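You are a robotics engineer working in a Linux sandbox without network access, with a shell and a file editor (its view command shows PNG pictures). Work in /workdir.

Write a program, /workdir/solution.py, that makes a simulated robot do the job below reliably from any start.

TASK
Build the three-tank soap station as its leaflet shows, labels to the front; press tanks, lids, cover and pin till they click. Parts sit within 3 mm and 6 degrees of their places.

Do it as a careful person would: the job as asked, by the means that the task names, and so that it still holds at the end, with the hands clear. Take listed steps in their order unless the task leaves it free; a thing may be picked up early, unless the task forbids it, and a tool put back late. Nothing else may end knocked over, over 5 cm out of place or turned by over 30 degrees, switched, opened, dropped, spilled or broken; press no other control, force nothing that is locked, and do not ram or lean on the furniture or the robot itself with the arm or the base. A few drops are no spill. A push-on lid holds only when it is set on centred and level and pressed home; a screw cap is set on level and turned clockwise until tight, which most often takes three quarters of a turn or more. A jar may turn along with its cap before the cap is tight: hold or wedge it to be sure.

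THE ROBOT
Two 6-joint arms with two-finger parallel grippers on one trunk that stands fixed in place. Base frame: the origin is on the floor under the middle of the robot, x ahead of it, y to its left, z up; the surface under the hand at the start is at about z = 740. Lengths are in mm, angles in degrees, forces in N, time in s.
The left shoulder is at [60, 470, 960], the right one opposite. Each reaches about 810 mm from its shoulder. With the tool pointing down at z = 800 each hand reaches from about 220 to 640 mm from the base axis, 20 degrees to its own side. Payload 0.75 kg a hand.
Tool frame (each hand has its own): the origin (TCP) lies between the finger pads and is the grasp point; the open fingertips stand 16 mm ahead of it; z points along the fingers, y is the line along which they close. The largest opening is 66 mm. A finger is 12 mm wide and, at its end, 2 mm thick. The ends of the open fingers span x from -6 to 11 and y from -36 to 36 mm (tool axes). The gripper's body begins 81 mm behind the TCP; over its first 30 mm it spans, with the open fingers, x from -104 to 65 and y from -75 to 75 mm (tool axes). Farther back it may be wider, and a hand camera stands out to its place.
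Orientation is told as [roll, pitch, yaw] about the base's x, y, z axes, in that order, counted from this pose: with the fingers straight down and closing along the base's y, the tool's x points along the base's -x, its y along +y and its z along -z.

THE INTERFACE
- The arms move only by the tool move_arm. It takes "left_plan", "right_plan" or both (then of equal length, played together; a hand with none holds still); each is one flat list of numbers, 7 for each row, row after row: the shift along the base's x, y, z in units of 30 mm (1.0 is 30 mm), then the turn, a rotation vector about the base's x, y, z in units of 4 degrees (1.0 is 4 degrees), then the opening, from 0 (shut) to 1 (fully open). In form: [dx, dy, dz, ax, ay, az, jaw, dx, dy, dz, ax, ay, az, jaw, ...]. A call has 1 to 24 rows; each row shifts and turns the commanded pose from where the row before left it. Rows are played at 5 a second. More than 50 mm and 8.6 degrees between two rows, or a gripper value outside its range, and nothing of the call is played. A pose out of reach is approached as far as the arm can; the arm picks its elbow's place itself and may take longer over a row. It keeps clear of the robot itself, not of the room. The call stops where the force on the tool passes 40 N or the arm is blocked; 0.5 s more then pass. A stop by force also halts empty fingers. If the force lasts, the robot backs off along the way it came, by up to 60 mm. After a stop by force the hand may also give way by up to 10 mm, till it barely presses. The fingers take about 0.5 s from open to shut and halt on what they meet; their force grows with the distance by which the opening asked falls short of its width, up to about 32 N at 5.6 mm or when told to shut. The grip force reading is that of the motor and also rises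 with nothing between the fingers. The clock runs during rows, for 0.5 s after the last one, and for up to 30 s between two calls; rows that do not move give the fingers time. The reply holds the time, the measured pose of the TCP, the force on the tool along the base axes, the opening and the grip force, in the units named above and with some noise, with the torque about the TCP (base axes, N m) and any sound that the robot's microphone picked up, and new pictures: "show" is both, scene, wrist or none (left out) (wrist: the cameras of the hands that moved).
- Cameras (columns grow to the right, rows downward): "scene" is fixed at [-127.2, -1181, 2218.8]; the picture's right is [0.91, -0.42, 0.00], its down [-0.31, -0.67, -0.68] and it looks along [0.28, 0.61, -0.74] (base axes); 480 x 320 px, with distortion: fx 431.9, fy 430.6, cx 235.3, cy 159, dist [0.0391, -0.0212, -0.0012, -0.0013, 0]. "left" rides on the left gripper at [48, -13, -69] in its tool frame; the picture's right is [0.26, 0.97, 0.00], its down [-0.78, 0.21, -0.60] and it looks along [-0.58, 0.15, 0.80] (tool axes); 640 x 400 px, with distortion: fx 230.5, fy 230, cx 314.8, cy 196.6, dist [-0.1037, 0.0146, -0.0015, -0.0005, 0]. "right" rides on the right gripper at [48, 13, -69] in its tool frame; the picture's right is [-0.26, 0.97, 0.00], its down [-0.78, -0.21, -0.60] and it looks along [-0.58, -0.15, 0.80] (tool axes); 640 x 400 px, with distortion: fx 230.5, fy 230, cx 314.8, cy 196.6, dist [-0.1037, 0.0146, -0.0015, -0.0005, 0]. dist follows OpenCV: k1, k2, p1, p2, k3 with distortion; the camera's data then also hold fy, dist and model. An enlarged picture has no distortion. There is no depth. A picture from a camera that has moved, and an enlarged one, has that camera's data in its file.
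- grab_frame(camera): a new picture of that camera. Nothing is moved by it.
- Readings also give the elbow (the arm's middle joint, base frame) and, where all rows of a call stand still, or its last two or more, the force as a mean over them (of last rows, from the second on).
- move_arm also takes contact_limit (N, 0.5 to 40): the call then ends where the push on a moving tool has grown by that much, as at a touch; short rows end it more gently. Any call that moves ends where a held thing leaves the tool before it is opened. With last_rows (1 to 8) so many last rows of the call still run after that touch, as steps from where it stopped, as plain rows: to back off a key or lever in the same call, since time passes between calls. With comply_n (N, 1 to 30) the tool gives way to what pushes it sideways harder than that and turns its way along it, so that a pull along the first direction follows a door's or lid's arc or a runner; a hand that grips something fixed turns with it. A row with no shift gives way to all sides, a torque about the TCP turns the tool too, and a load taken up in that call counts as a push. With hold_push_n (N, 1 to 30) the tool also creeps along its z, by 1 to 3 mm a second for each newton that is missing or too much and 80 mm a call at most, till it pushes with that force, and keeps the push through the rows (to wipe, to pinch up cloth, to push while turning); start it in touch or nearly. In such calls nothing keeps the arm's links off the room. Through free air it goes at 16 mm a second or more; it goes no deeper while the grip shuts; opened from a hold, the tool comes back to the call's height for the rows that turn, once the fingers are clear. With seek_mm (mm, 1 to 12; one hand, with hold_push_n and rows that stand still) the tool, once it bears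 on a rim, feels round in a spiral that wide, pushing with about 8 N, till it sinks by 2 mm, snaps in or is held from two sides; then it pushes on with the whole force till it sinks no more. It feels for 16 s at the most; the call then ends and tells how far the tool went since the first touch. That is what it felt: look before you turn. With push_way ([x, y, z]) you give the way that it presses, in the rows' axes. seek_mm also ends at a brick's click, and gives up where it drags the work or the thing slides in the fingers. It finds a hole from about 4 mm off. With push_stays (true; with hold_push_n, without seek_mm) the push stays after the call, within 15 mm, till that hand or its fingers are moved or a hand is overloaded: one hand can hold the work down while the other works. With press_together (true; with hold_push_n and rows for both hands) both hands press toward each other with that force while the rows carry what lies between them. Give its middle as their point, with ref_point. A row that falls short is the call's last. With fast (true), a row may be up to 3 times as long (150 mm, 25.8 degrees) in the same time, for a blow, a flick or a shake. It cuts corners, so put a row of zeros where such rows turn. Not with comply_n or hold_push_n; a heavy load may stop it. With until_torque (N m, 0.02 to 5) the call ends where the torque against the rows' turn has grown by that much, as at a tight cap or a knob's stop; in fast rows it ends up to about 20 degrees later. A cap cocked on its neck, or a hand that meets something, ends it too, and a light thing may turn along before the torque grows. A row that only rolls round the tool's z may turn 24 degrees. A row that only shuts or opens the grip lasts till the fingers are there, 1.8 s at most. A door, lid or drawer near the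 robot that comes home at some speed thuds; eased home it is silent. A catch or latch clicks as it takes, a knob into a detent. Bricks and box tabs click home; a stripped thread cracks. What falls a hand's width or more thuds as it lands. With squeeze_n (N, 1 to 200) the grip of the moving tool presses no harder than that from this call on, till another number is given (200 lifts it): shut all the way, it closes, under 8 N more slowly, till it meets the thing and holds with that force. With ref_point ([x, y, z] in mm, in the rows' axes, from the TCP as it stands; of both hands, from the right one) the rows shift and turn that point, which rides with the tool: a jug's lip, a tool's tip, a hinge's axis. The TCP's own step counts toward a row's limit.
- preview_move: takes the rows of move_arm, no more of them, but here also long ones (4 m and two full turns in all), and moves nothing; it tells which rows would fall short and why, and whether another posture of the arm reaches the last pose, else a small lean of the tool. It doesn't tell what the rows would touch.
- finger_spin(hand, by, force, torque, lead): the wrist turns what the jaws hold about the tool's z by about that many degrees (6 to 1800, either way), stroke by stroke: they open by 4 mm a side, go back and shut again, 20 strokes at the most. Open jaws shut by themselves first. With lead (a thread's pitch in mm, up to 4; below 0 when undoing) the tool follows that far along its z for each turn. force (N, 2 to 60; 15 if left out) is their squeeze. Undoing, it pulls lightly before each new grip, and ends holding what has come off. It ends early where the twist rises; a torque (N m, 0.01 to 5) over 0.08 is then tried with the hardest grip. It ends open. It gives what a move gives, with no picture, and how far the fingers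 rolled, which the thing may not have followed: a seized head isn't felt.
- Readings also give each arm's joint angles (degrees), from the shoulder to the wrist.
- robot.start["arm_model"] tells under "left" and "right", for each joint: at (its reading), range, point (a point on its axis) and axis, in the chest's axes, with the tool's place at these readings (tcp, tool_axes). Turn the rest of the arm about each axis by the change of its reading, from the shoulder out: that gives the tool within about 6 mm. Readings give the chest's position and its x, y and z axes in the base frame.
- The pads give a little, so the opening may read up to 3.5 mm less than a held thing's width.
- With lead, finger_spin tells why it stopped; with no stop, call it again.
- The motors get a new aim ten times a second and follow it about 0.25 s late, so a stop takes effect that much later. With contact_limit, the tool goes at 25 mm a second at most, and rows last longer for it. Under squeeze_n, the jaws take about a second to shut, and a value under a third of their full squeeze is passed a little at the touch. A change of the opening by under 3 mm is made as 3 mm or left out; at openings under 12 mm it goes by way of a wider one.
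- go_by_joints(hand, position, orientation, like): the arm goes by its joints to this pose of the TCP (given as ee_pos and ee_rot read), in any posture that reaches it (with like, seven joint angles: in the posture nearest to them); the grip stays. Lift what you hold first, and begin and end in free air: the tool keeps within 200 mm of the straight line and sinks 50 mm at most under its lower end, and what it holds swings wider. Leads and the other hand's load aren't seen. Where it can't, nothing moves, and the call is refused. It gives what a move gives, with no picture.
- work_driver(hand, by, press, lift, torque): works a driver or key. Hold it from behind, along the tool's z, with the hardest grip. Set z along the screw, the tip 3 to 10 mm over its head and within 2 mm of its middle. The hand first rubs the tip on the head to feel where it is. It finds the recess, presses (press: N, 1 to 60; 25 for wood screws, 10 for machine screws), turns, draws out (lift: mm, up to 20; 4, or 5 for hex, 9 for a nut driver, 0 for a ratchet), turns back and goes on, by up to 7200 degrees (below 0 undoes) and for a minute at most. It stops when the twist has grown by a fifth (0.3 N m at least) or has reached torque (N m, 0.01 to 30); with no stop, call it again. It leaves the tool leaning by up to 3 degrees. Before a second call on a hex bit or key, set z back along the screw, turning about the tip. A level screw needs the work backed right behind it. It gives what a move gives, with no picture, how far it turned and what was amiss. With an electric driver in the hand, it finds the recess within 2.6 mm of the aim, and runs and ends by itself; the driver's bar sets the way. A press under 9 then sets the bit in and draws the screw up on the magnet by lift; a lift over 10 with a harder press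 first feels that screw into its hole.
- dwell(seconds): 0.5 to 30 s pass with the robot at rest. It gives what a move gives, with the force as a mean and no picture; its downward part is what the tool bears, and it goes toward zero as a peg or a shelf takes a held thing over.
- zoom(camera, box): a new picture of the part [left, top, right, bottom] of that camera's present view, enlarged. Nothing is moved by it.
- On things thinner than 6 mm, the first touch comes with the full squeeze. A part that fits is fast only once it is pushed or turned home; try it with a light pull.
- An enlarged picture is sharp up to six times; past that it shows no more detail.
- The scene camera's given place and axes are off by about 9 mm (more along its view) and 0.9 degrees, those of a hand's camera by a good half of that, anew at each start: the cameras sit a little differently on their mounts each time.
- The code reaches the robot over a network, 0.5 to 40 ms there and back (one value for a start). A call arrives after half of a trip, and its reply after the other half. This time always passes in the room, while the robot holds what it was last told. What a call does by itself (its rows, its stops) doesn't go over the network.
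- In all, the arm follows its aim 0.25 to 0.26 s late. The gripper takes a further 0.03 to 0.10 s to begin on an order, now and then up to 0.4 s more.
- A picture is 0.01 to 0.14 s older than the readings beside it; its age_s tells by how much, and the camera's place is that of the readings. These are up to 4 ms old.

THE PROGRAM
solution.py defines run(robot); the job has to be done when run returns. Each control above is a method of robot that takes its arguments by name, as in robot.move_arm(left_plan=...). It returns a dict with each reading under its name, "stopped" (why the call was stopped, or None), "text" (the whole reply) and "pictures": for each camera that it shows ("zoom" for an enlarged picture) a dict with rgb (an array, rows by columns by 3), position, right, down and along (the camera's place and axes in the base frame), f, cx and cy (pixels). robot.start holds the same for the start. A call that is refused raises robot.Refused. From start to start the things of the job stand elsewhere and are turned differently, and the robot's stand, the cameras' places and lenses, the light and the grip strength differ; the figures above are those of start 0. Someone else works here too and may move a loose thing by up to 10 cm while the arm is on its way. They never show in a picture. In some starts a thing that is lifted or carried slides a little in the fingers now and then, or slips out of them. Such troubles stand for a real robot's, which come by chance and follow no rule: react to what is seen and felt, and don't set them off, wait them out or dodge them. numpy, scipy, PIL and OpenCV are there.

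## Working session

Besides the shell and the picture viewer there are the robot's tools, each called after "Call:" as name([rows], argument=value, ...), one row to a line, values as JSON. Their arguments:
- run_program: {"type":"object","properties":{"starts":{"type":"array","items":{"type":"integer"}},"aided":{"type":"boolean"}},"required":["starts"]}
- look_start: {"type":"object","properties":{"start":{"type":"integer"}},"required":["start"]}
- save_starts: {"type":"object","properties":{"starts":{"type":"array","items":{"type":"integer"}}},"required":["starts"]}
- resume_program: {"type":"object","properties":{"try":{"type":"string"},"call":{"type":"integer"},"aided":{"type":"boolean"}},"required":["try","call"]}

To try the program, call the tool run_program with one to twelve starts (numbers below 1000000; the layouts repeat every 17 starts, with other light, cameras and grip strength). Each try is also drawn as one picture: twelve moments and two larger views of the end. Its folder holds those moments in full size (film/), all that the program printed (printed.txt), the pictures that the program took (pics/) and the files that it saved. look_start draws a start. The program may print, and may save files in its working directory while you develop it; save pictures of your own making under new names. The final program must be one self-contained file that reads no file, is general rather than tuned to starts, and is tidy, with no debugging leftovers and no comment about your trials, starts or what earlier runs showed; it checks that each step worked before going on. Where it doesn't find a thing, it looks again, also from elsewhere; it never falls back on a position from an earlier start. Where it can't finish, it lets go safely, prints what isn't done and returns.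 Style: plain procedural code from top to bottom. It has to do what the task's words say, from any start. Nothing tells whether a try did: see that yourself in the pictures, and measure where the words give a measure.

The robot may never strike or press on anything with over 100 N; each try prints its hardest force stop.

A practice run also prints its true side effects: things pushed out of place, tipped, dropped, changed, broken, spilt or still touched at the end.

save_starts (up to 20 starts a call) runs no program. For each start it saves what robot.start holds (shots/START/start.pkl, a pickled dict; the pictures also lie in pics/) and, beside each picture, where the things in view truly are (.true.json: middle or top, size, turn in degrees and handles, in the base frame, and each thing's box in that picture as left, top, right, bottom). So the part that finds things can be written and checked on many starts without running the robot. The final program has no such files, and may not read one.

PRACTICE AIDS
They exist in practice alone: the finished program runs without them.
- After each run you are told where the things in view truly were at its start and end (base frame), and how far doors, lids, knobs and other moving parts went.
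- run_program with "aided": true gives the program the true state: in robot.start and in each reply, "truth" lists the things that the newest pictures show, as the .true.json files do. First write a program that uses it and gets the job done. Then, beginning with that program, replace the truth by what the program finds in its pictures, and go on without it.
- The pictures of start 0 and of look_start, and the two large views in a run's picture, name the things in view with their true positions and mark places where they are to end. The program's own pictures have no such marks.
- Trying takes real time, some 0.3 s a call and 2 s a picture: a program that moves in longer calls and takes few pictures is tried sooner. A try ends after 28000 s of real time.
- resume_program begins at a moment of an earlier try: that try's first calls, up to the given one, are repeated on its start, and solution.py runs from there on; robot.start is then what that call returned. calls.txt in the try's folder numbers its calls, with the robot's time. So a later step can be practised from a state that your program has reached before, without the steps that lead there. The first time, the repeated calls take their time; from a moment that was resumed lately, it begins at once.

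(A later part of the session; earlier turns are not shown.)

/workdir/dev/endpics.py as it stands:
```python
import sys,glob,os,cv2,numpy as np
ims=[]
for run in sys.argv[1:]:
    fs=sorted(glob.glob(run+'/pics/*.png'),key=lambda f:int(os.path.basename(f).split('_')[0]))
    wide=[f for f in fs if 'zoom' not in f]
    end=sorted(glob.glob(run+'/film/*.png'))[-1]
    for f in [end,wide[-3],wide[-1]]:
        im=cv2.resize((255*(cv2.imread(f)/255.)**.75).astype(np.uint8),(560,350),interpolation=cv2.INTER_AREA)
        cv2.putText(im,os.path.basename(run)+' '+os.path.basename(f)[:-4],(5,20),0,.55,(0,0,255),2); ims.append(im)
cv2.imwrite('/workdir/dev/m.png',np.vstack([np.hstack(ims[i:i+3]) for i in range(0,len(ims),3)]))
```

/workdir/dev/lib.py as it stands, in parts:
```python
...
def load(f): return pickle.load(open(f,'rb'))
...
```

```bash
cd /workdir && cat /tmp/w1.log /tmp/w2.log | tail -n 5; python3 - <<'E'
import pickle,numpy as np
R=pickle.load(open('/tmp/w1.pkl','rb'))+pickle.load(open('/tmp/w2.pkl','rb'))
q=lambda x:x[2]/max(x[1],1)
print('true firm w/c quantiles',np.round(np.quantile([q(r[5][0]) for r in R if not r[3]],[0,.02,.05,.1,.25,.5]),2))
for kind in ('pan','pump','plate','tank','lid','cover','pin'):
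    X=[r for r in R if r[3] and r[2].endswith(kind)]
    n=dict(n=len(X),base_right=0,base_false=0,base_unseen=0,swing_right=0,swing_wrong=0)
    rows=[]
    for r in X:
        firm,slid=r[5]; f=slid if slid[2]>max(firm[2],0)+.06*slid[1]+2 else firm
        seen=q(f)>.06 and f[1]>=30
        b=max(r[6],key=lambda x:x[3])[1:]
        n['base_right' if seen and f[4]<4 else 'base_false' if seen else 'base_unseen']+=1
        n['swing_right' if b[4]<4 else 'swing_wrong']+=1
        if not(seen and f[4]<4): rows.append('   %s %4d swing %3.0f base w/c %5.2f n %4d L %4.0f e %4.1f | swung w/c %5.2f n %4d L %4.0f e %4.1f'%(r[0][-2:],r[1],r[4][4],q(f),f[1],f[3],f[4],q(b),b[1],b[3],b[4])+(' FALSE' if seen else '')+(' WRONG' if b[4]>4 else ''))
    print(kind,n); print('\n'.join(x for x in rows if 'FALSE' in x or 'WRONG' in x))
E
```

```text
true firm w/c quantiles [0.09 0.14 0.17 0.19 0.25 0.33]
pan {'n': 9, 'base_right': 2, 'base_false': 4, 'base_unseen': 3, 'swing_right': 7, 'swing_wrong': 2}
   53  106 swing  48 base w/c  0.22 n  854 L   39 e 70.4 | swung w/c  0.25 n  780 L  453 e  0.2 FALSE
   55  104 swing  37 base w/c -0.06 n 1110 L -117 e 59.1 | swung w/c  0.13 n  846 L  213 e  8.6 WRONG
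   39   85 swing  23 base w/c  0.29 n  862 L  375 e 29.6 | swung w/c  0.29 n 1083 L  652 e  0.8 FALSE
   41   99 swing  52 base w/c  0.12 n  615 L   89 e 84.9 | swung w/c  0.23 n  447 L  277 e  0.2 FALSE
   40  145 swing  23 base w/c -0.02 n 1106 L   46 e 33.2 | swung w/c  0.11 n  940 L  216 e 16.6 WRONG
   43  106 swing  37 base w/c  0.07 n  624 L   67 e 48.5 | swung w/c  0.21 n 1021 L  494 e  0.4 FALSE
pump {'n': 29, 'base_right': 4, 'base_false': 6, 'base_unseen': 19, 'swing_right': 25, 'swing_wrong': 4}
   55  213 swing  35 base w/c -0.11 n  315 L -167 e 31.7 | swung w/c  0.05 n  240 L  -31 e 12.0 WRONG
   57  308 swing  33 base w/c  0.08 n  288 L   17 e 25.5 | swung w/c  0.42 n  198 L  447 e  1.2 FALSE
   39  144 swing -26 base w/c -0.10 n  159 L -117 e 26.4 | swung w/c  0.04 n  125 L   29 e 11.4 WRONG
   39  278 swing  38 base w/c -0.05 n  100 L  -28 e 31.6 | swung w/c  0.06 n  119 L   30 e  7.4 WRONG
   41  201 swing  37 base w/c  0.11 n  218 L   58 e 31.5 | swung w/c  0.10 n  244 L   51 e 30.1 FALSE WRONG
   54  161 swing  48 base w/c  0.10 n  274 L   10 e 30.2 | swung w/c  0.35 n  240 L  426 e  0.5 FALSE
   56  125 swing  35 base w/c  0.09 n  252 L   80 e  4.6 | swung w/c  0.30 n  248 L  360 e  0.4 FALSE
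   58  205 swing  33 base w/c  0.15 n  284 L   82 e 29.5 | swung w/c  0.37 n  216 L  301 e  0.4 FALSE
   40  311 swing  48 base w/c  0.07 n  313 L   44 e 24.0 | swung w/c  0.43 n  191 L  464 e  0.5 FALSE
plate {'n': 25, 'base_right': 10, 'base_false': 10, 'base_unseen': 5, 'swing_right': 22, 'swing_wrong': 3}
   53  293 swing -42 base w/c  0.22 n  202 L  134 e  8.2 | swung w/c  0.25 n  296 L  205 e  1.9 FALSE
   55  552 swing  49 base w/c  0.15 n  193 L  105 e 14.4 | swung w/c  0.21 n  302 L  218 e  0.5 FALSE
   57  353 swing -31 base w/c  0.18 n  274 L  141 e  4.3 | swung w/c  0.17 n  272 L  154 e  4.5 FALSE WRONG
   57  604 swing  50 base w/c  0.15 n   84 L  -71 e 34.9 | swung w/c  0.43 n  157 L  355 e  0.4 FALSE
   39  381 swing  48 base w/c  0.22 n  168 L    3 e 15.5 | swung w/c  0.22 n  168 L   -6 e 15.8 FALSE WRONG
   39  455 swing -48 base w/c  0.23 n  194 L    5 e 14.4 | swung w/c  0.33 n  318 L  402 e  0.1 FALSE
   41  447 swing  46 base w/c  0.07 n  296 L  158 e 25.3 | swung w/c  0.33 n  322 L  425 e  0.6 FALSE
   54  385 swing -42 base w/c  0.21 n  274 L  106 e  8.0 | swung w/c  0.16 n  336 L  125 e  0.3 FALSE
   56  362 swing  49 base w/c  0.19 n  168 L  -31 e 20.0 | swung w/c  0.10 n  322 L  355 e  0.3 FALSE
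   43  368 swing  46 base w/c  0.09 n  320 L  116 e  9.3 | swung w/c  0.18 n  306 L  133 e  0.9 FALSE
tank {'n': 26, 'base_right': 3, 'base_false': 19, 'base_unseen': 4, 'swing_right': 21, 'swing_wrong': 5}
   53  500 swing  38 base w/c  0.16 n  436 L  321 e 68.9 | swung w/c  0.33 n  896 L  940 e  0.5 FALSE
   53  542 swing -33 base w/c  0.22 n 1023 L  310 e  9.1 | swung w/c  0.48 n  840 L 1055 e  0.1 FALSE
   53  590 swing  34 base w/c  0.12 n 1080 L  378 e  5.1 | swung w/c  0.36 n 1098 L  777 e  0.1 FALSE
   55  678 swing  46 base w/c  0.23 n  840 L  498 e  5.1 | swung w/c  0.47 n  840 L 1029 e  0.1 FALSE
   57  755 swing -27 base w/c  0.24 n  838 L  530 e  4.7 | swung w/c  0.47 n  840 L 1080 e  0.1 FALSE
   39  629 swing -55 base w/c  0.13 n  496 L  128 e 85.5 | swung w/c  0.43 n  568 L  535 e  5.0 FALSE WRONG
   41  639 swing -51 base w/c  0.20 n  835 L  381 e  8.4 | swung w/c  0.41 n  840 L  926 e  0.2 FALSE
   41  686 swing -44 base w/c  0.07 n 1086 L  -67 e 68.2 | swung w/c  0.29 n 1094 L  859 e  0.2 FALSE
   54  606 swing  38 base w/c  0.39 n  294 L  334 e 41.3 | swung w/c  0.41 n  470 L  543 e  0.2 FALSE
   54  675 swing -33 base w/c  0.20 n  488 L  214 e 11.7 | swung w/c  0.29 n  901 L  120 e 86.1 FALSE WRONG
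   54  726 swing  34 base w/c  0.11 n  944 L   -2 e 47.8 | swung w/c  0.46 n  388 L  558 e  3.3 FALSE
   54  891 swing  49 base w/c -0.10 n  448 L  -64 e 88.1 | swung w/c  0.26 n  264 L  231 e  5.3 WRONG
   56  513 swing  46 base w/c  0.26 n  408 L  411 e 92.9 | swung w/c  0.27 n 1065 L  514 e  0.7 FALSE
   56  665 swing  22 base w/c  0.09 n  529 L  168 e  6.1 | swung w/c  0.41 n  545 L  741 e  3.7 FALSE
   58  486 swing  50 base w/c  0.18 n  380 L   56 e 76.0 | swung w/c  0.36 n  299 L  367 e  3.5 FALSE
   58  643 swing -26 base w/c  0.16 n  813 L  282 e  8.7 | swung w/c  0.42 n  840 L  971 e  0.1 FALSE
   40  657 swing -55 base w/c  0.12 n  865 L  232 e 81.0 | swung w/c  0.45 n  840 L 1059 e  0.1 FALSE
   40  705 swing  23 base w/c  0.14 n 1214 L   73 e 26.7 | swung w/c  0.52 n  840 L 1199 e  0.1 FALSE
   40  751 swing  48 base w/c  0.11 n 1144 L  328 e  4.2 | swung w/c  0.33 n 1096 L  678 e  9.6 FALSE WRONG
   43  688 swing -38 base w/c  0.18 n  261 L  152 e 13.5 | swung w/c  0.33 n  446 L  352 e  4.1 FALSE WRONG
lid {'n': 32, 'base_right': 30, 'base_false': 2, 'base_unseen': 0, 'swing_right': 31, 'swing_wrong': 1}
   41  869 swing -45 base w/c  0.15 n  264 L  183 e 13.1 | swung w/c  0.34 n  264 L  326 e  1.1 FALSE
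   58  737 swing -27 base w/c  0.16 n  388 L  388 e 20.7 | swung w/c  0.16 n  390 L  389 e 20.2 FALSE WRONG
cover {'n': 10, 'base_right': 3, 'base_false': 6, 'base_unseen': 1, 'swing_right': 10, 'swing_wrong': 0}
   53  835 swing -30 base w/c  0.08 n  621 L  122 e 55.4 | swung w/c  0.40 n  546 L  591 e  0.4 FALSE
   57 1040 swing  22 base w/c  0.11 n  634 L  169 e 37.3 | swung w/c  0.33 n  520 L  523 e  0.3 FALSE
   56  912 swing  39 base w/c  0.09 n  642 L  153 e 67.9 | swung w/c  0.30 n  616 L  437 e  3.8 FALSE
   58  931 swing -41 base w/c  0.22 n  459 L  268 e 36.6 | swung w/c  0.37 n  534 L  567 e  0.3 FALSE
   40  970 swing  52 base w/c  0.11 n  331 L   72 e 56.9 | swung w/c  0.49 n  253 L  342 e  0.5 FALSE
   43  973 swing -41 base w/c  0.11 n  545 L  121 e 26.8 | swung w/c  0.40 n  510 L  465 e  0.3 FALSE
pin {'n': 10, 'base_right': 8, 'base_false': 0, 'base_unseen': 2, 'swing_right': 10, 'swing_wrong': 0}
```

```bash
cd /workdir; ls; ls src; cmp solution.py dev/solution_final_b.py && echo same; wc -l solution.py src/*.py
```

```text
dev
pics
runs
shots
solution.py
src
src_bak_021
src_bak_024
src_bak_026
src_bak_029
src_bak_034
src_bak_039
start0
10_geom.py
20_shapes.py
25_arm.py
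30_vision.py
40_motion.py
45_calib.py
50_route.py
55_kinds.py
60_find.py
70_plan.py
80_work.py
90_main.py
same
  2557 solution.py
   216 src/10_geom.py
   104 src/20_shapes.py
    65 src/25_arm.py
   298 src/30_vision.py
   186 src/40_motion.py
   123 src/45_calib.py
   162 src/50_route.py
    98 src/55_kinds.py
   430 src/60_find.py
   311 src/70_plan.py
   498 src/80_work.py
    97 src/90_main.py
  5145 total
```

```bash
cd /workdir; python3 dev/endpics.py runs/044_start76 runs/044_start78 runs/044_start79 runs/044_start80; cat src/80_work.py
```

```text
# ----------------------------------------------------------------------------
# Taking, putting down and fitting parts
# ----------------------------------------------------------------------------

FIRM_DOUBT = (1.3, 0.5, 1.3, 0.8, 1.3, 0.8)        # of a part's pose between the pads, in the tool's axes
SLID_DOUBT = (6, 1.2, 6, 3, 14, 3)
HOLE_SEARCH = ((0, 0), (0, 0), (0.9, 0), (-0.9, 0), (0, 1.2), (0, -1.2),
               (1.8, 0.6), (-1.8, -0.6), (2.7, -0.6), (-2.7, 0.6))


def around(part, T, margin):
    return apply(T, part.shape.centre + (part.shape.corners - part.shape.centre) * (1 + margin / part.shape.radius))


def still_holds(arm):
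    return arm.held is not None and arm.width > max(arm.grip_width - 6, 0.4)


def sight_load(cell, arm, views):
    """Measures how the part sits in the hand: about as it was gripped, unless it has plainly slid.
    Tells whether it was seen there."""
    part, tool = arm.held, tool_pose(arm, views[0].joints)
    if not still_holds(arm):
        raise Trouble(f"the {part.name} has slipped out of the fingers")
    T, others = tool @ arm.gripped, things_in_sight(cell)
    spread = np.kron(np.eye(2), tool[:3, :3])
    spread[:3, 3:] = np.cross(tool[:3, :3].T, T[:3, 3] - apply(tool, PAD)).T * DEG
    refresh(views)
    doubts = [spread @ covariance(*doubt) @ spread.T for doubt in (FIRM_DOUBT, SLID_DOUBT)]
    firm, slid = (locate(part.shape, T, doubt, views, part.tint, others, 3) for doubt in doubts)
    change = step_between(T, slid.T)
    has_slid = slid.worth > max(firm.worth, 0) + 0.06 * slid.count + 2
    if same_pose(part.kind, firm.matched, slid.matched, 2, 4):
        has_slid |= change @ np.linalg.solve(doubts[0] + slid.cov, change) > 14
    elif has_slid:
        by_light = [fit_pose(part.shape, fit.matched, views, np.linalg.inv(doubts[0]), None, others, (4,))
                    for fit in (firm, slid)]
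        firm_length, slid_length = (matched_length(part.shape, fit.matched, views, others) for fit in by_light)
        has_slid = slid_length > firm_length
    note("load", part.name, round(firm.score, 2), firm.count, step_between(arm.gripped, inv(tool) @ firm.T), round(slid.score, 2), step_between(arm.gripped, inv(tool) @ slid.T), "SLID" * int(has_slid))
    fit = slid if has_slid else firm
    if fit.worth < 0.06 * fit.count or fit.count < 30:
        return False
    arm.in_hand = inv(tool) @ fit.T
    note_truth(cell, part, held_pose(arm))
    if has_slid:
        arm.gripped = arm.in_hand
    return True


def take(cell, part, move):
    """Comes up to a part, looks at it once more, grips it and lifts it."""
    arm, known = move.arm, [other for other in cell.parts if other.T is not None]
    part.T = part.T @ move.twist
    _, opening = crowding(cell, arm, part, part.T @ move.grip, move.width, way_from(cell, part))
    travel(cell, arm, joints_for(arm, part.T @ move.grip @ BACK_OFF), opening)
    wide = photograph(cell, arm)
    sight_marks(cell, arm, [wide])
    drop_the_vanished(cell, wide)
    if any(other.T is None for other in known):
        raise Trouble("something has been moved")
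    fit = locate(part.shape, part.T, about_middle(part.kind, part.T, 2.5, 2.5, 2, 1, 1, 2.5),
                 close_up(cell, arm, around(part, part.T, 12)) or [wide], part.tint, things_in_sight(cell, part), 3)
    note("take", part.name, round(fit.score, 2), fit.count, step_between(part.T, fit.T))
    part.sure = False
    if fit.worth < (0.05 + 0.03 * max(gap(part.T, fit.T)[0] - 3, 0)) * fit.count + 1:
        lose(part)
        raise Trouble(f"the {part.name} does not lie as it did")
    part.T, tool, way = fit.T, fit.T @ move.grip, way_from(cell, part)
    note_truth(cell, part, part.T)
    arm.way_back = [tool @ BACK_OFF]
    move_tool(cell, arm, tool @ pose((0, 0, -16)))
    settle(cell, arm, tool @ pose((0, 0, -16)), 1.5)
    move_tool(cell, arm, tool, 5.0)
    settle(cell, arm, tool, 1.0, 3)
    note("at grip", step_between(tool, tool_pose(arm)))
    set_jaw(cell, arm, 0.0)
    note("width", arm.width, move.width)
    if not max(move.width - 4.5, 0.4) < arm.width < move.width + 2:
        raise Trouble(f"the fingers missed the {part.name}")
    slip = step_between(inv(move.grip), inv(tool_pose(arm)) @ part.T)
    arm.held, arm.grip_width = part, move.width
    arm.in_hand = arm.gripped = stepped(inv(move.grip), slip * [1, 0, 1, 0, 0, 0])
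    out, upright = unit(way[-2]), part.kind is PUMP and tilt_of(part.T) < 30
    if not slide(cell, arm, shifted(tool_pose(arm), (28 if upright else 7) * out), out):
        release(cell, arm)
        raise Trouble(f"the {part.name} sticks")
    arm.way_back = [shifted(tool, shift) for shift in way[-2::-1]]
    draw_back(cell, arm)
    if not sight_load(cell, arm, close_up(cell, arm, around(part, held_pose(arm), 10))):
        raise Trouble(f"the {part.name} is not seen in the hand")


def draw_back(cell, arm):
    """Takes the hand out to free air by the way that was noted as it went in."""
    while arm.way_back:
        move_tool(cell, arm, arm.way_back[0], 6.0)
        del arm.way_back[0]


def release(cell, arm):
    """Opens the fingers a little and draws the hand back."""
    arm.held.T, arm.held = held_pose(arm), None
    arm.way_back = [tool_pose(arm) @ pose((0, 0, -10)), tool_pose(arm) @ BACK_OFF]
    set_jaw(cell, arm, jaw_for(arm.grip_width - 3))
    draw_back(cell, arm)


def suits(cell, arm, tool, way):
    """Whether the hand can bring its load along a way to a pose, now that it is known how it sits."""
    joints, jaws = joints_for(arm, passes(tool, way)), (arm.width, jaw_for(arm.grip_width - 3))
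    free = min(arm_clearance(arm, joints, obstacles_of(cell), jaw).min() for jaw in jaws)
    return joint_room(joints).min() > -1 and np.ptp(joints, axis=0).max() < 60 and free > -1.5


def put_down(cell, arm, T):
    part, above = arm.held, shifted(T, way_to_rest(arm.held.kind)[0])
    travel(cell, arm, joints_for(arm, above @ inv(arm.in_hand)))
    views = [photograph(cell, arm)]
    sight_marks(cell, arm, views)
    seen = sight_load(cell, arm, views)
    tool, arm.way_back = T @ inv(arm.in_hand), [above @ inv(arm.in_hand)]
    if not suits(cell, arm, tool, way_to_rest(part.kind)):
        arm.way_back = []
        raise Trouble(f"the {part.name} has slid too far to be put down there")
    move_tool(cell, arm, shifted(tool, 6 * EZ))
    settle(cell, arm, shifted(tool, 6 * EZ), 1.5)
    push(cell, arm, shifted(tool, -1.5 * EZ), -EZ, 1.0)
    note("put", step_between(T, held_pose(arm)))
    relax(cell, arm)
    release(cell, arm)
    part.T, part.sure, part.fumbles = T, seen and not part.ambiguous, []


def set_aside(cell, arm):
    """Puts the held part on a free spot: flat if the present grip allows that, else aslant."""
    part, way = arm.held, way_to_rest(arm.held.kind)
    flat = np.reshape([T @ part.kind.turns for T, risk in relay_poses(cell, part, 3) if risk <= 100], (-1, 4, 4))
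    along = (flat @ inv(arm.in_hand))[:, :3, 2]
    for slant in (0, 15, 30, 50, 90):
        angles = np.minimum(np.arccos(np.clip(-along[:, 2], -1, 1)) / DEG, slant)
        spots = pose(flat[:, :3, 3], turn(unit(np.cross(along, -EZ)), angles) @ flat[:, :3, :3])
        spots = shifted(spots, np.outer(BOARD_Z - apply(spots, part.shape.corners)[..., 2].min(1), EZ))
        tools = spots @ inv(arm.in_hand)
        costs = posture_cost(arm, tools, way) + 60 * (1 + tools[:, 2, 2])
        for i in np.argsort(costs)[:80]:
            if costs[i] < np.inf and crowding(cell, arm, part, tools[i], arm.grip_width, way)[0] < 30:
                put_down(cell, arm, spots[i])
                part.sure = False
                return
    raise Trouble(f"there is no place to put the {part.name}")


def outline_station(cell):
    """Adds the parts that are firmly in place to the edges by which the stand is sighted."""
    firm = [moved_parts(part.kind.solids, part.seat[:3, 3]) for part in cell.parts
            if part.done and part.kind not in (PAN, PLATE)]
    cell.marks["stand"].outline = make_shape(sum(firm, stand_parts()), 3)


def sight_stand(cell, arm, views, least=0.28):
    return sight_mark(cell, "stand", views, blockers_for(cell, arm, cell.marks["stand"]), least)


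def stand_in_view(cell, arm, view):
    stand = cell.marks["stand"]
    return len(visible_edges(stand.outline, stand.T, view, blockers_for(cell, arm, stand)).index) > 120


def aim_at_seat(cell, arm, seat, stand_known):
    """The tool's pose that seats the held part, from pictures of it and of the stand.
    A stand whose place is known may be hidden."""
    part, wide = arm.held, photograph(cell, arm)
    near = np.vstack([around(part, held_pose(arm), 15), around(part, cell.marks["stand"].T @ seat, 15)])
    views = [wide] + close_up(cell, arm, near)
    stand = sight_stand(cell, arm, views, 0.22 if stand_known else 0.28)
    if stand is None and (not stand_known or stand_in_view(cell, arm, wide)):
        raise Trouble("the stand is not seen where it was")
    if not sight_load(cell, arm, views) and not stand_known:
        raise Trouble(f"the {part.name} is not seen in the hand")
    return (cell.marks["stand"].T if stand is None else stand) @ seat @ inv(arm.in_hand)


def push(cell, arm, tool, way, force):
    """Drives the tool toward a pose with that much force on top. Gives how far it stays short.
    A hard push ends with a row that takes the allowance for friction off again."""
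    path = line_path(arm, tool, 4.0)
    drive(cell, arm, np.vstack([path, path[-1:]]) if force > 12 else path, torque_for(arm, way * force))
    miss = step_between(tool_pose(arm), tool)
    note("push", force, miss, cell.reply[arm.hand + "_contact_force"], arm.width)
    return miss[:3] @ way


def slide(cell, arm, tool, way):
    """Works the tool along a way to a pose, in short pushes that get harder where it sticks.
    Tells whether it got there."""
    forces = [1.0, 3.0, 6.0, 10.0]
    while (left := step_between(tool_pose(arm), tool)[:3] @ way) > 3 and forces:
        stride = min(left, 8)
        if push(cell, arm, shifted(tool, (stride - left) * way), way, forces[0]) > stride - 2.5:
            del forces[0]
    return left <= 3


def feel_in(cell, arm, tool, depth):
    """Lowers the part till it is nearly down in its hole, trying round the aim where it sits on the rim or jams."""
    back, across = cell.marks["stand"].T[:3, :2].T
    for x, y in HOLE_SEARCH:
        aim = shifted(tool, x * back + y * across)
        above = shifted(aim, (depth + 3) * EZ)
        move_tool(cell, arm, above, 4.0)
        settle(cell, arm, above, 0.8, 3)
        note("above", step_between(above, tool_pose(arm)))
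        entered = shifted(aim, max(depth - 8, 0) * EZ)
        if any(push(cell, arm, entered, -EZ, force) < 3 + (depth > 8) for force in (1.5, 4.0)):
            if slide(cell, arm, shifted(aim, 4 * EZ), -EZ):
                return aim
    raise Trouble(f"the {arm.held.name} does not find its hole")


def snapped(cell):
    return cell.heard.rfind("snap") > cell.heard.rfind("pop")


def press_home(cell, arm, tool, full):
    """Presses down harder and harder: in full, or till a snap is heard. Tells whether something bore the push."""
    short = 0
    try:
        for force in (5, 10, 15, 20, 24, 27, 30):
            short = push(cell, arm, shifted(tool, EZ * max(tool_pose(arm)[2, 3] - tool[2, 3] - 2, 0)), -EZ, force)
            if short < -4.5 or force_on(cell, arm) > 32 or (not full and force > 12 and snapped(cell)):
                break
    except Trouble as trouble:
        print(trouble)
    with contextlib.suppress(Trouble):
        drive(cell, arm, [arm.joints], torque_for(arm, -3 * EZ))
    return short >= -4.5


def insert(cell, arm, seat, stand_known=False):
    """Carries the held part to the stand and works it into its seat (a pose in the stand's frame)."""
    part, kind = arm.held, arm.held.kind
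    way = way_to_seat(kind) @ cell.marks["stand"].T[:3, :3].T
    tool = cell.marks["stand"].T @ seat @ inv(arm.in_hand)
    if not suits(cell, arm, tool, way):
        raise Trouble(f"this grip does not bring the {part.name} to its seat")
    travel(cell, arm, joints_for(arm, shifted(tool, way[0])))
    tool, before = aim_at_seat(cell, arm, seat, stand_known), arm.in_hand
    if not suits(cell, arm, tool, way):
        raise Trouble(f"the {part.name} has slid too far to be fitted")
    settle(cell, arm, shifted(tool, way[0]), 4.0, 2)
    arm.way_back = [shifted(tool, way[1]), shifted(tool, way[0])]
    move_tool(cell, arm, shifted(tool, way[1]))
    tool, cell.heard = aim_at_seat(cell, arm, seat, True), ""
    if not same_pose(kind, before, arm.in_hand, 5, 6):
        raise Trouble(f"the {part.name} has been knocked")
    if kind is PAN:
        back = cell.marks["stand"].T[:3, 0]
        for shift in (-28 * back + 3 * EZ, -12 * back + 1.5 * EZ):
            move_tool(cell, arm, shifted(tool, shift), 5.0)
            settle(cell, arm, shifted(tool, shift), 0.8)
        for past in (0.5, 3.5):
            push(cell, arm, shifted(tool, past * back - 0.3 * EZ), back, 0.5)
    else:
        tool = feel_in(cell, arm, tool, kind.depth)
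        if kind.press is None:
            slide(cell, arm, tool, -EZ)
        push(cell, arm, tool, -EZ, 2.0)
    if kind.press is None:
        relax(cell, arm)
    elif press_home(cell, arm, tool, False) and not snapped(cell):
        press_home(cell, arm, tool, False)
    part.fitted, part.clicked = True, snapped(cell)
    doubt_mark(cell, "stand", 2.0 if kind is PAN else 1.0, 0.4)
    release(cell, arm)


def bring_fingertips(cell, arm, tool, height):
    """Takes the shut fingers to that height over a tool pose, and learns there how the arm errs."""
    travel(cell, arm, joints_for(arm, shifted(tool, height * EZ)), jaw_for(20))
    sight_marks(cell, arm, [photograph(cell, arm)])
    set_jaw(cell, arm, 0.0)


def press_on(cell, part, point):
    """Presses a point of a fitted part home with the tips of the shut fingers."""
    choice = best_hand(cell, None, fingertip_poses(apply(part.T, point) + 7 * EZ), np.array([23 * EZ, 0 * EZ]))
    if choice is None:
        raise Trouble(f"no hand can press on the {part.name}")
    arm, on_part = choice[0], inv(part.T) @ choice[1]
    bring_fingertips(cell, arm, choice[1], 21)
    above = part.T @ on_part
    arm.way_back = [shifted(above, 5 * EZ), shifted(above, 23 * EZ)]
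    move_tool(cell, arm, above)
    settle(cell, arm, above, 1.2)
    cell.heard = ""
    push(cell, arm, shifted(above, -7 * EZ), -EZ, 1.0)
    press_home(cell, arm, shifted(above, -11 * EZ), part.kind is not PIN)
    part.clicked = snapped(cell) or (part.clicked and "pop" not in cell.heard)
    doubt_mark(cell, "stand", 0.7, 0.3)
    draw_back(cell, arm)


def nudge(cell, part, arm, tool, stroke):
    """Pushes a part along with the shut fingers."""
    on_part = inv(part.T) @ tool
    bring_fingertips(cell, arm, tool, 40)
    tool = part.T @ on_part
    arm.way_back = [shifted(tool, 40 * EZ)]
    move_tool(cell, arm, shifted(tool, 12 * EZ))
    settle(cell, arm, shifted(tool, 12 * EZ), 1.5)
    move_tool(cell, arm, tool, 5.0)
    settle(cell, arm, tool, 1.5, 2)
    if not part.fitted:
        part.T, part.fumbles = shifted(part.T, stroke), []
        lose(part)
    arm.way_back = [shifted(tool, stroke - 6 * unit(stroke) + rise * EZ) for rise in (2, 45)]
    move_tool(cell, arm, shifted(tool, stroke), 3.0)
    note("nudged", step_between(shifted(tool, stroke), tool_pose(arm)), cell.reply[arm.hand + "_contact_force"])
    draw_back(cell, arm)


def make_room(cell, part):
    """Helps where no grip will do: puts aside what is in the way, or pushes the part to where it can be taken."""
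    part.sure, clearing = False, plan_clearing(cell, part)
    if clearing is None and (nudging := plan_nudge(cell, part)):
        note("nudge", part.name, nudging[0].hand, nudging[2], 180 - tilt_of(nudging[1]))
        nudge(cell, part, *nudging)
    elif clearing := clearing or (part.blocked and plan_thinning(cell, part)):
        other, move = clearing
        note("clear", other.name, other.sure, move.end[:3, 3])
        if other.sure:
            take(cell, other, move)
            put_down(cell, move.arm, move.end)
        else:
            inspect(cell, other)
            make_room(cell, part)
    else:
        part.blocked += 1
        raise Trouble(f"no grip takes the {part.name} to its seat")


def seen_in_stand(cell, part, toward):
    """The pose of a fitted part in the stand's frame, seen from one side; none where it is not seen."""
    stand, target = cell.marks["stand"], apply(seat_of(cell, part), part.shape.centre)
    for arm in sorted(cell.arms, key=lambda arm: -np.abs(arm.joints - arm.parked).max()):
        side = stand.T[:3, :3] @ np.multiply(toward, (1, arm.side, 1))
        if look_from(cell, arm, target, side, 170 + 0.5 * part.shape.radius, [stand, *cell.parts]):
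            break
    else:
        return None
    views = [photograph(cell, arm)] + close_up(cell, arm, around(part, seat_of(cell, part), 38))
    seen = sight_stand(cell, arm, views)
    if seen is None:
        find_stand(cell)
        return None
    left = inv(stand.T) @ part.T
    fits = [locate(part.shape, T, about_middle(part.kind, T, 1.5, 1.5, 2.5, 2, 2, 2), views, part.tint,
                   things_in_sight(cell, part)) for T in (seen @ left, seen @ nearest_seat(part, left))]
    fit = max(fits, key=lambda fit: fit.worth)
    miss = apply(seen @ part.seat, part.shape.centre) - apply(fit.T, part.shape.centre)
    sight, blur = unit(target - views[0].T[:3, 3]), 70 / part.shape.radius
    T = shifted(fit.T, sight * np.clip(sight @ miss, min(-blur, miss[2] / sight[2]), blur))
    note("seat", part.name, round(fit.score, 2), fit.count, round(fit.worth), step_between(nearest_seat(part, inv(seen) @ fit.T), inv(seen) @ fit.T), step_between(fit.T, T)[:3])
    note_truth(cell, part, cell.marks["stand"].T @ inv(seen) @ T)
    return inv(seen) @ T if fit.worth > 0.06 * fit.count + 2 else None


def nearest_seat(part, T):
    seats = part.seat @ part.kind.turns
    return seats[gap(seats, T)[1].argmin()]


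def seat_miss(cell, part):
    """How far the part's middle is from its place (in the stand's axes) and how far it is turned."""
    miss = np.full(3, np.inf), np.inf
    for toward in ((-1, 0.3, 0.75), (-1, -0.2, 0.45), (-0.7, 0.6, 0.9)):
        if (T := seen_in_stand(cell, part, toward)) is not None:
            seat, part.T = nearest_seat(part, T), cell.marks["stand"].T @ T
            miss = apply(T, part.shape.centre) - apply(seat, part.shape.centre), gap(seat, T)[1]
            if sits_home(*miss):
                part.T = cell.marks["stand"].T @ seat
                break
    return miss


def sits_home(shift, angle):
    return np.linalg.norm(shift) < 2.4 and angle < 5.5


def secure(cell, part):
    """Checks a part in its seat, presses it again if need be, and gives it up for taking anew if that fails."""
    kind = part.kind
    if part.clicked and kind in (LID, COVER):
        press_on(cell, part, kind.press[0])
    for again in range(4):
        shift, angle = seat_miss(cell, part)
        if sits_home(shift, angle) and (part.clicked or not kind.press):
            break
        entered = np.linalg.norm(shift[:2]) < 4 and shift[2] < kind.depth - 1 and angle < 8
        if again == 3 or not kind.press or not entered:
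            break
        press_on(cell, part, kind.press[(again + 1) % len(kind.press)])
    if not (part.clicked and shift[2] < 3) and not (sits_home(shift, angle) and kind is not TANK):
        part.fitted = part.sure = part.clicked = part.done = False
        raise Trouble(f"the {part.name} does not sit in its place")
    part.done = True
    outline_station(cell)


def fit_part(cell, part):
    """Takes a part from where it lies to its seat."""
    while not part.fitted:
        if not part.sure:
            inspect(cell, part)
        moves = plan_moves(cell, part)
        if moves is None:
            part.failures += 1
            others_first = any(other.kind is part.kind and not other.done for other in cell.parts if other is not part)
            if part.failures > 1 or part.kind is TANK or not others_first:
                make_room(cell, part)
            return
        move = moves[0]
        if part.fumbles and is_tight(cell, part, move) and (nudging := plan_nudge(cell, part)):
            note("nudge after fumble", part.name, nudging[0].hand, nudging[2], 180 - tilt_of(nudging[1]))
            nudge(cell, part, *nudging)
            return
        note("plan", part.name, [(m.arm.hand, m.width, round(tilt_of(m.end @ m.grip)), round(tilt_of(m.end))) for m in moves])
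        seat = inv(cell.marks["stand"].T) @ move.end
        attempt = int(move.arm is cell.arms[1]), move.grip, 25 + 25 * part.failures
        part.fumbles.append(attempt)
        take(cell, part, move)
        if not move.final:
            put_down(cell, move.arm, move.end)
            continue
        part.fumbles, part.misfits = [], part.misfits + [attempt]
        try:
            insert(cell, move.arm, seat)
        except Trouble as trouble:
            if not still_holds(move.arm):
                raise
            print(trouble)
            draw_back(cell, move.arm)
            find_stand(cell)
            insert(cell, move.arm, seat, True)
    secure(cell, part)


def recover(cell):
    """Brings the hands out to free air, empty."""
    for arm in cell.arms:
        if arm.held is not None and not still_holds(arm):
            part, part.T, arm.held = arm.held, held_pose(arm), None
            if np.linalg.norm((part.T - seat_of(cell, part))[:2, 3]) < 12:
                part.fitted = True
            else:
                lose(part)
        if arm.held is None and arm.way_back and arm.opening == 0 and arm.width > 1:
            set_jaw(cell, arm, jaw_for(arm.width))
        draw_back(cell, arm)
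        if arm.held is not None:
            set_aside(cell, arm)


def next_part(cell, parts):
    """The part that has given the least trouble. Tanks go in farthest first, while there is room to lean the hand."""
    def rank(part):
        seat = seat_of(cell, part)[:3, 3]
        remote = np.linalg.norm(seat - nearer_arm(cell, seat).shoulder)
        return part.blocked + part.failures // (5 if part.kind is TANK else 1), part.T is None, -remote

    return min(parts, key=rank)


def do_step(cell, parts):
    """Fits the parts of one step of the leaflet, in whatever order works."""
    troubled = False
    while todo := [part for part in parts if not part.done]:
        part = next_part(cell, todo)
        if part.failures > 11:
            raise Trouble(f"the {part.name} could not be fitted")
        try:
            if troubled:
                recover(cell)
            troubled = False
            checkpoint(cell, part.name)
            if part.T is None or any(other.T is None and other.last is not None for other in cell.parts):
                find_missing(cell)
            if part.T is None:
                part.failures, part.misses = part.failures + 3, []
                raise Trouble(f"the {part.name} is not found")
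            fit_part(cell, part)
        except setbacks(cell) as trouble:
            print(trouble)
            note("TROUBLE", trouble)
            part.failures, troubled = part.failures + 1, True
```

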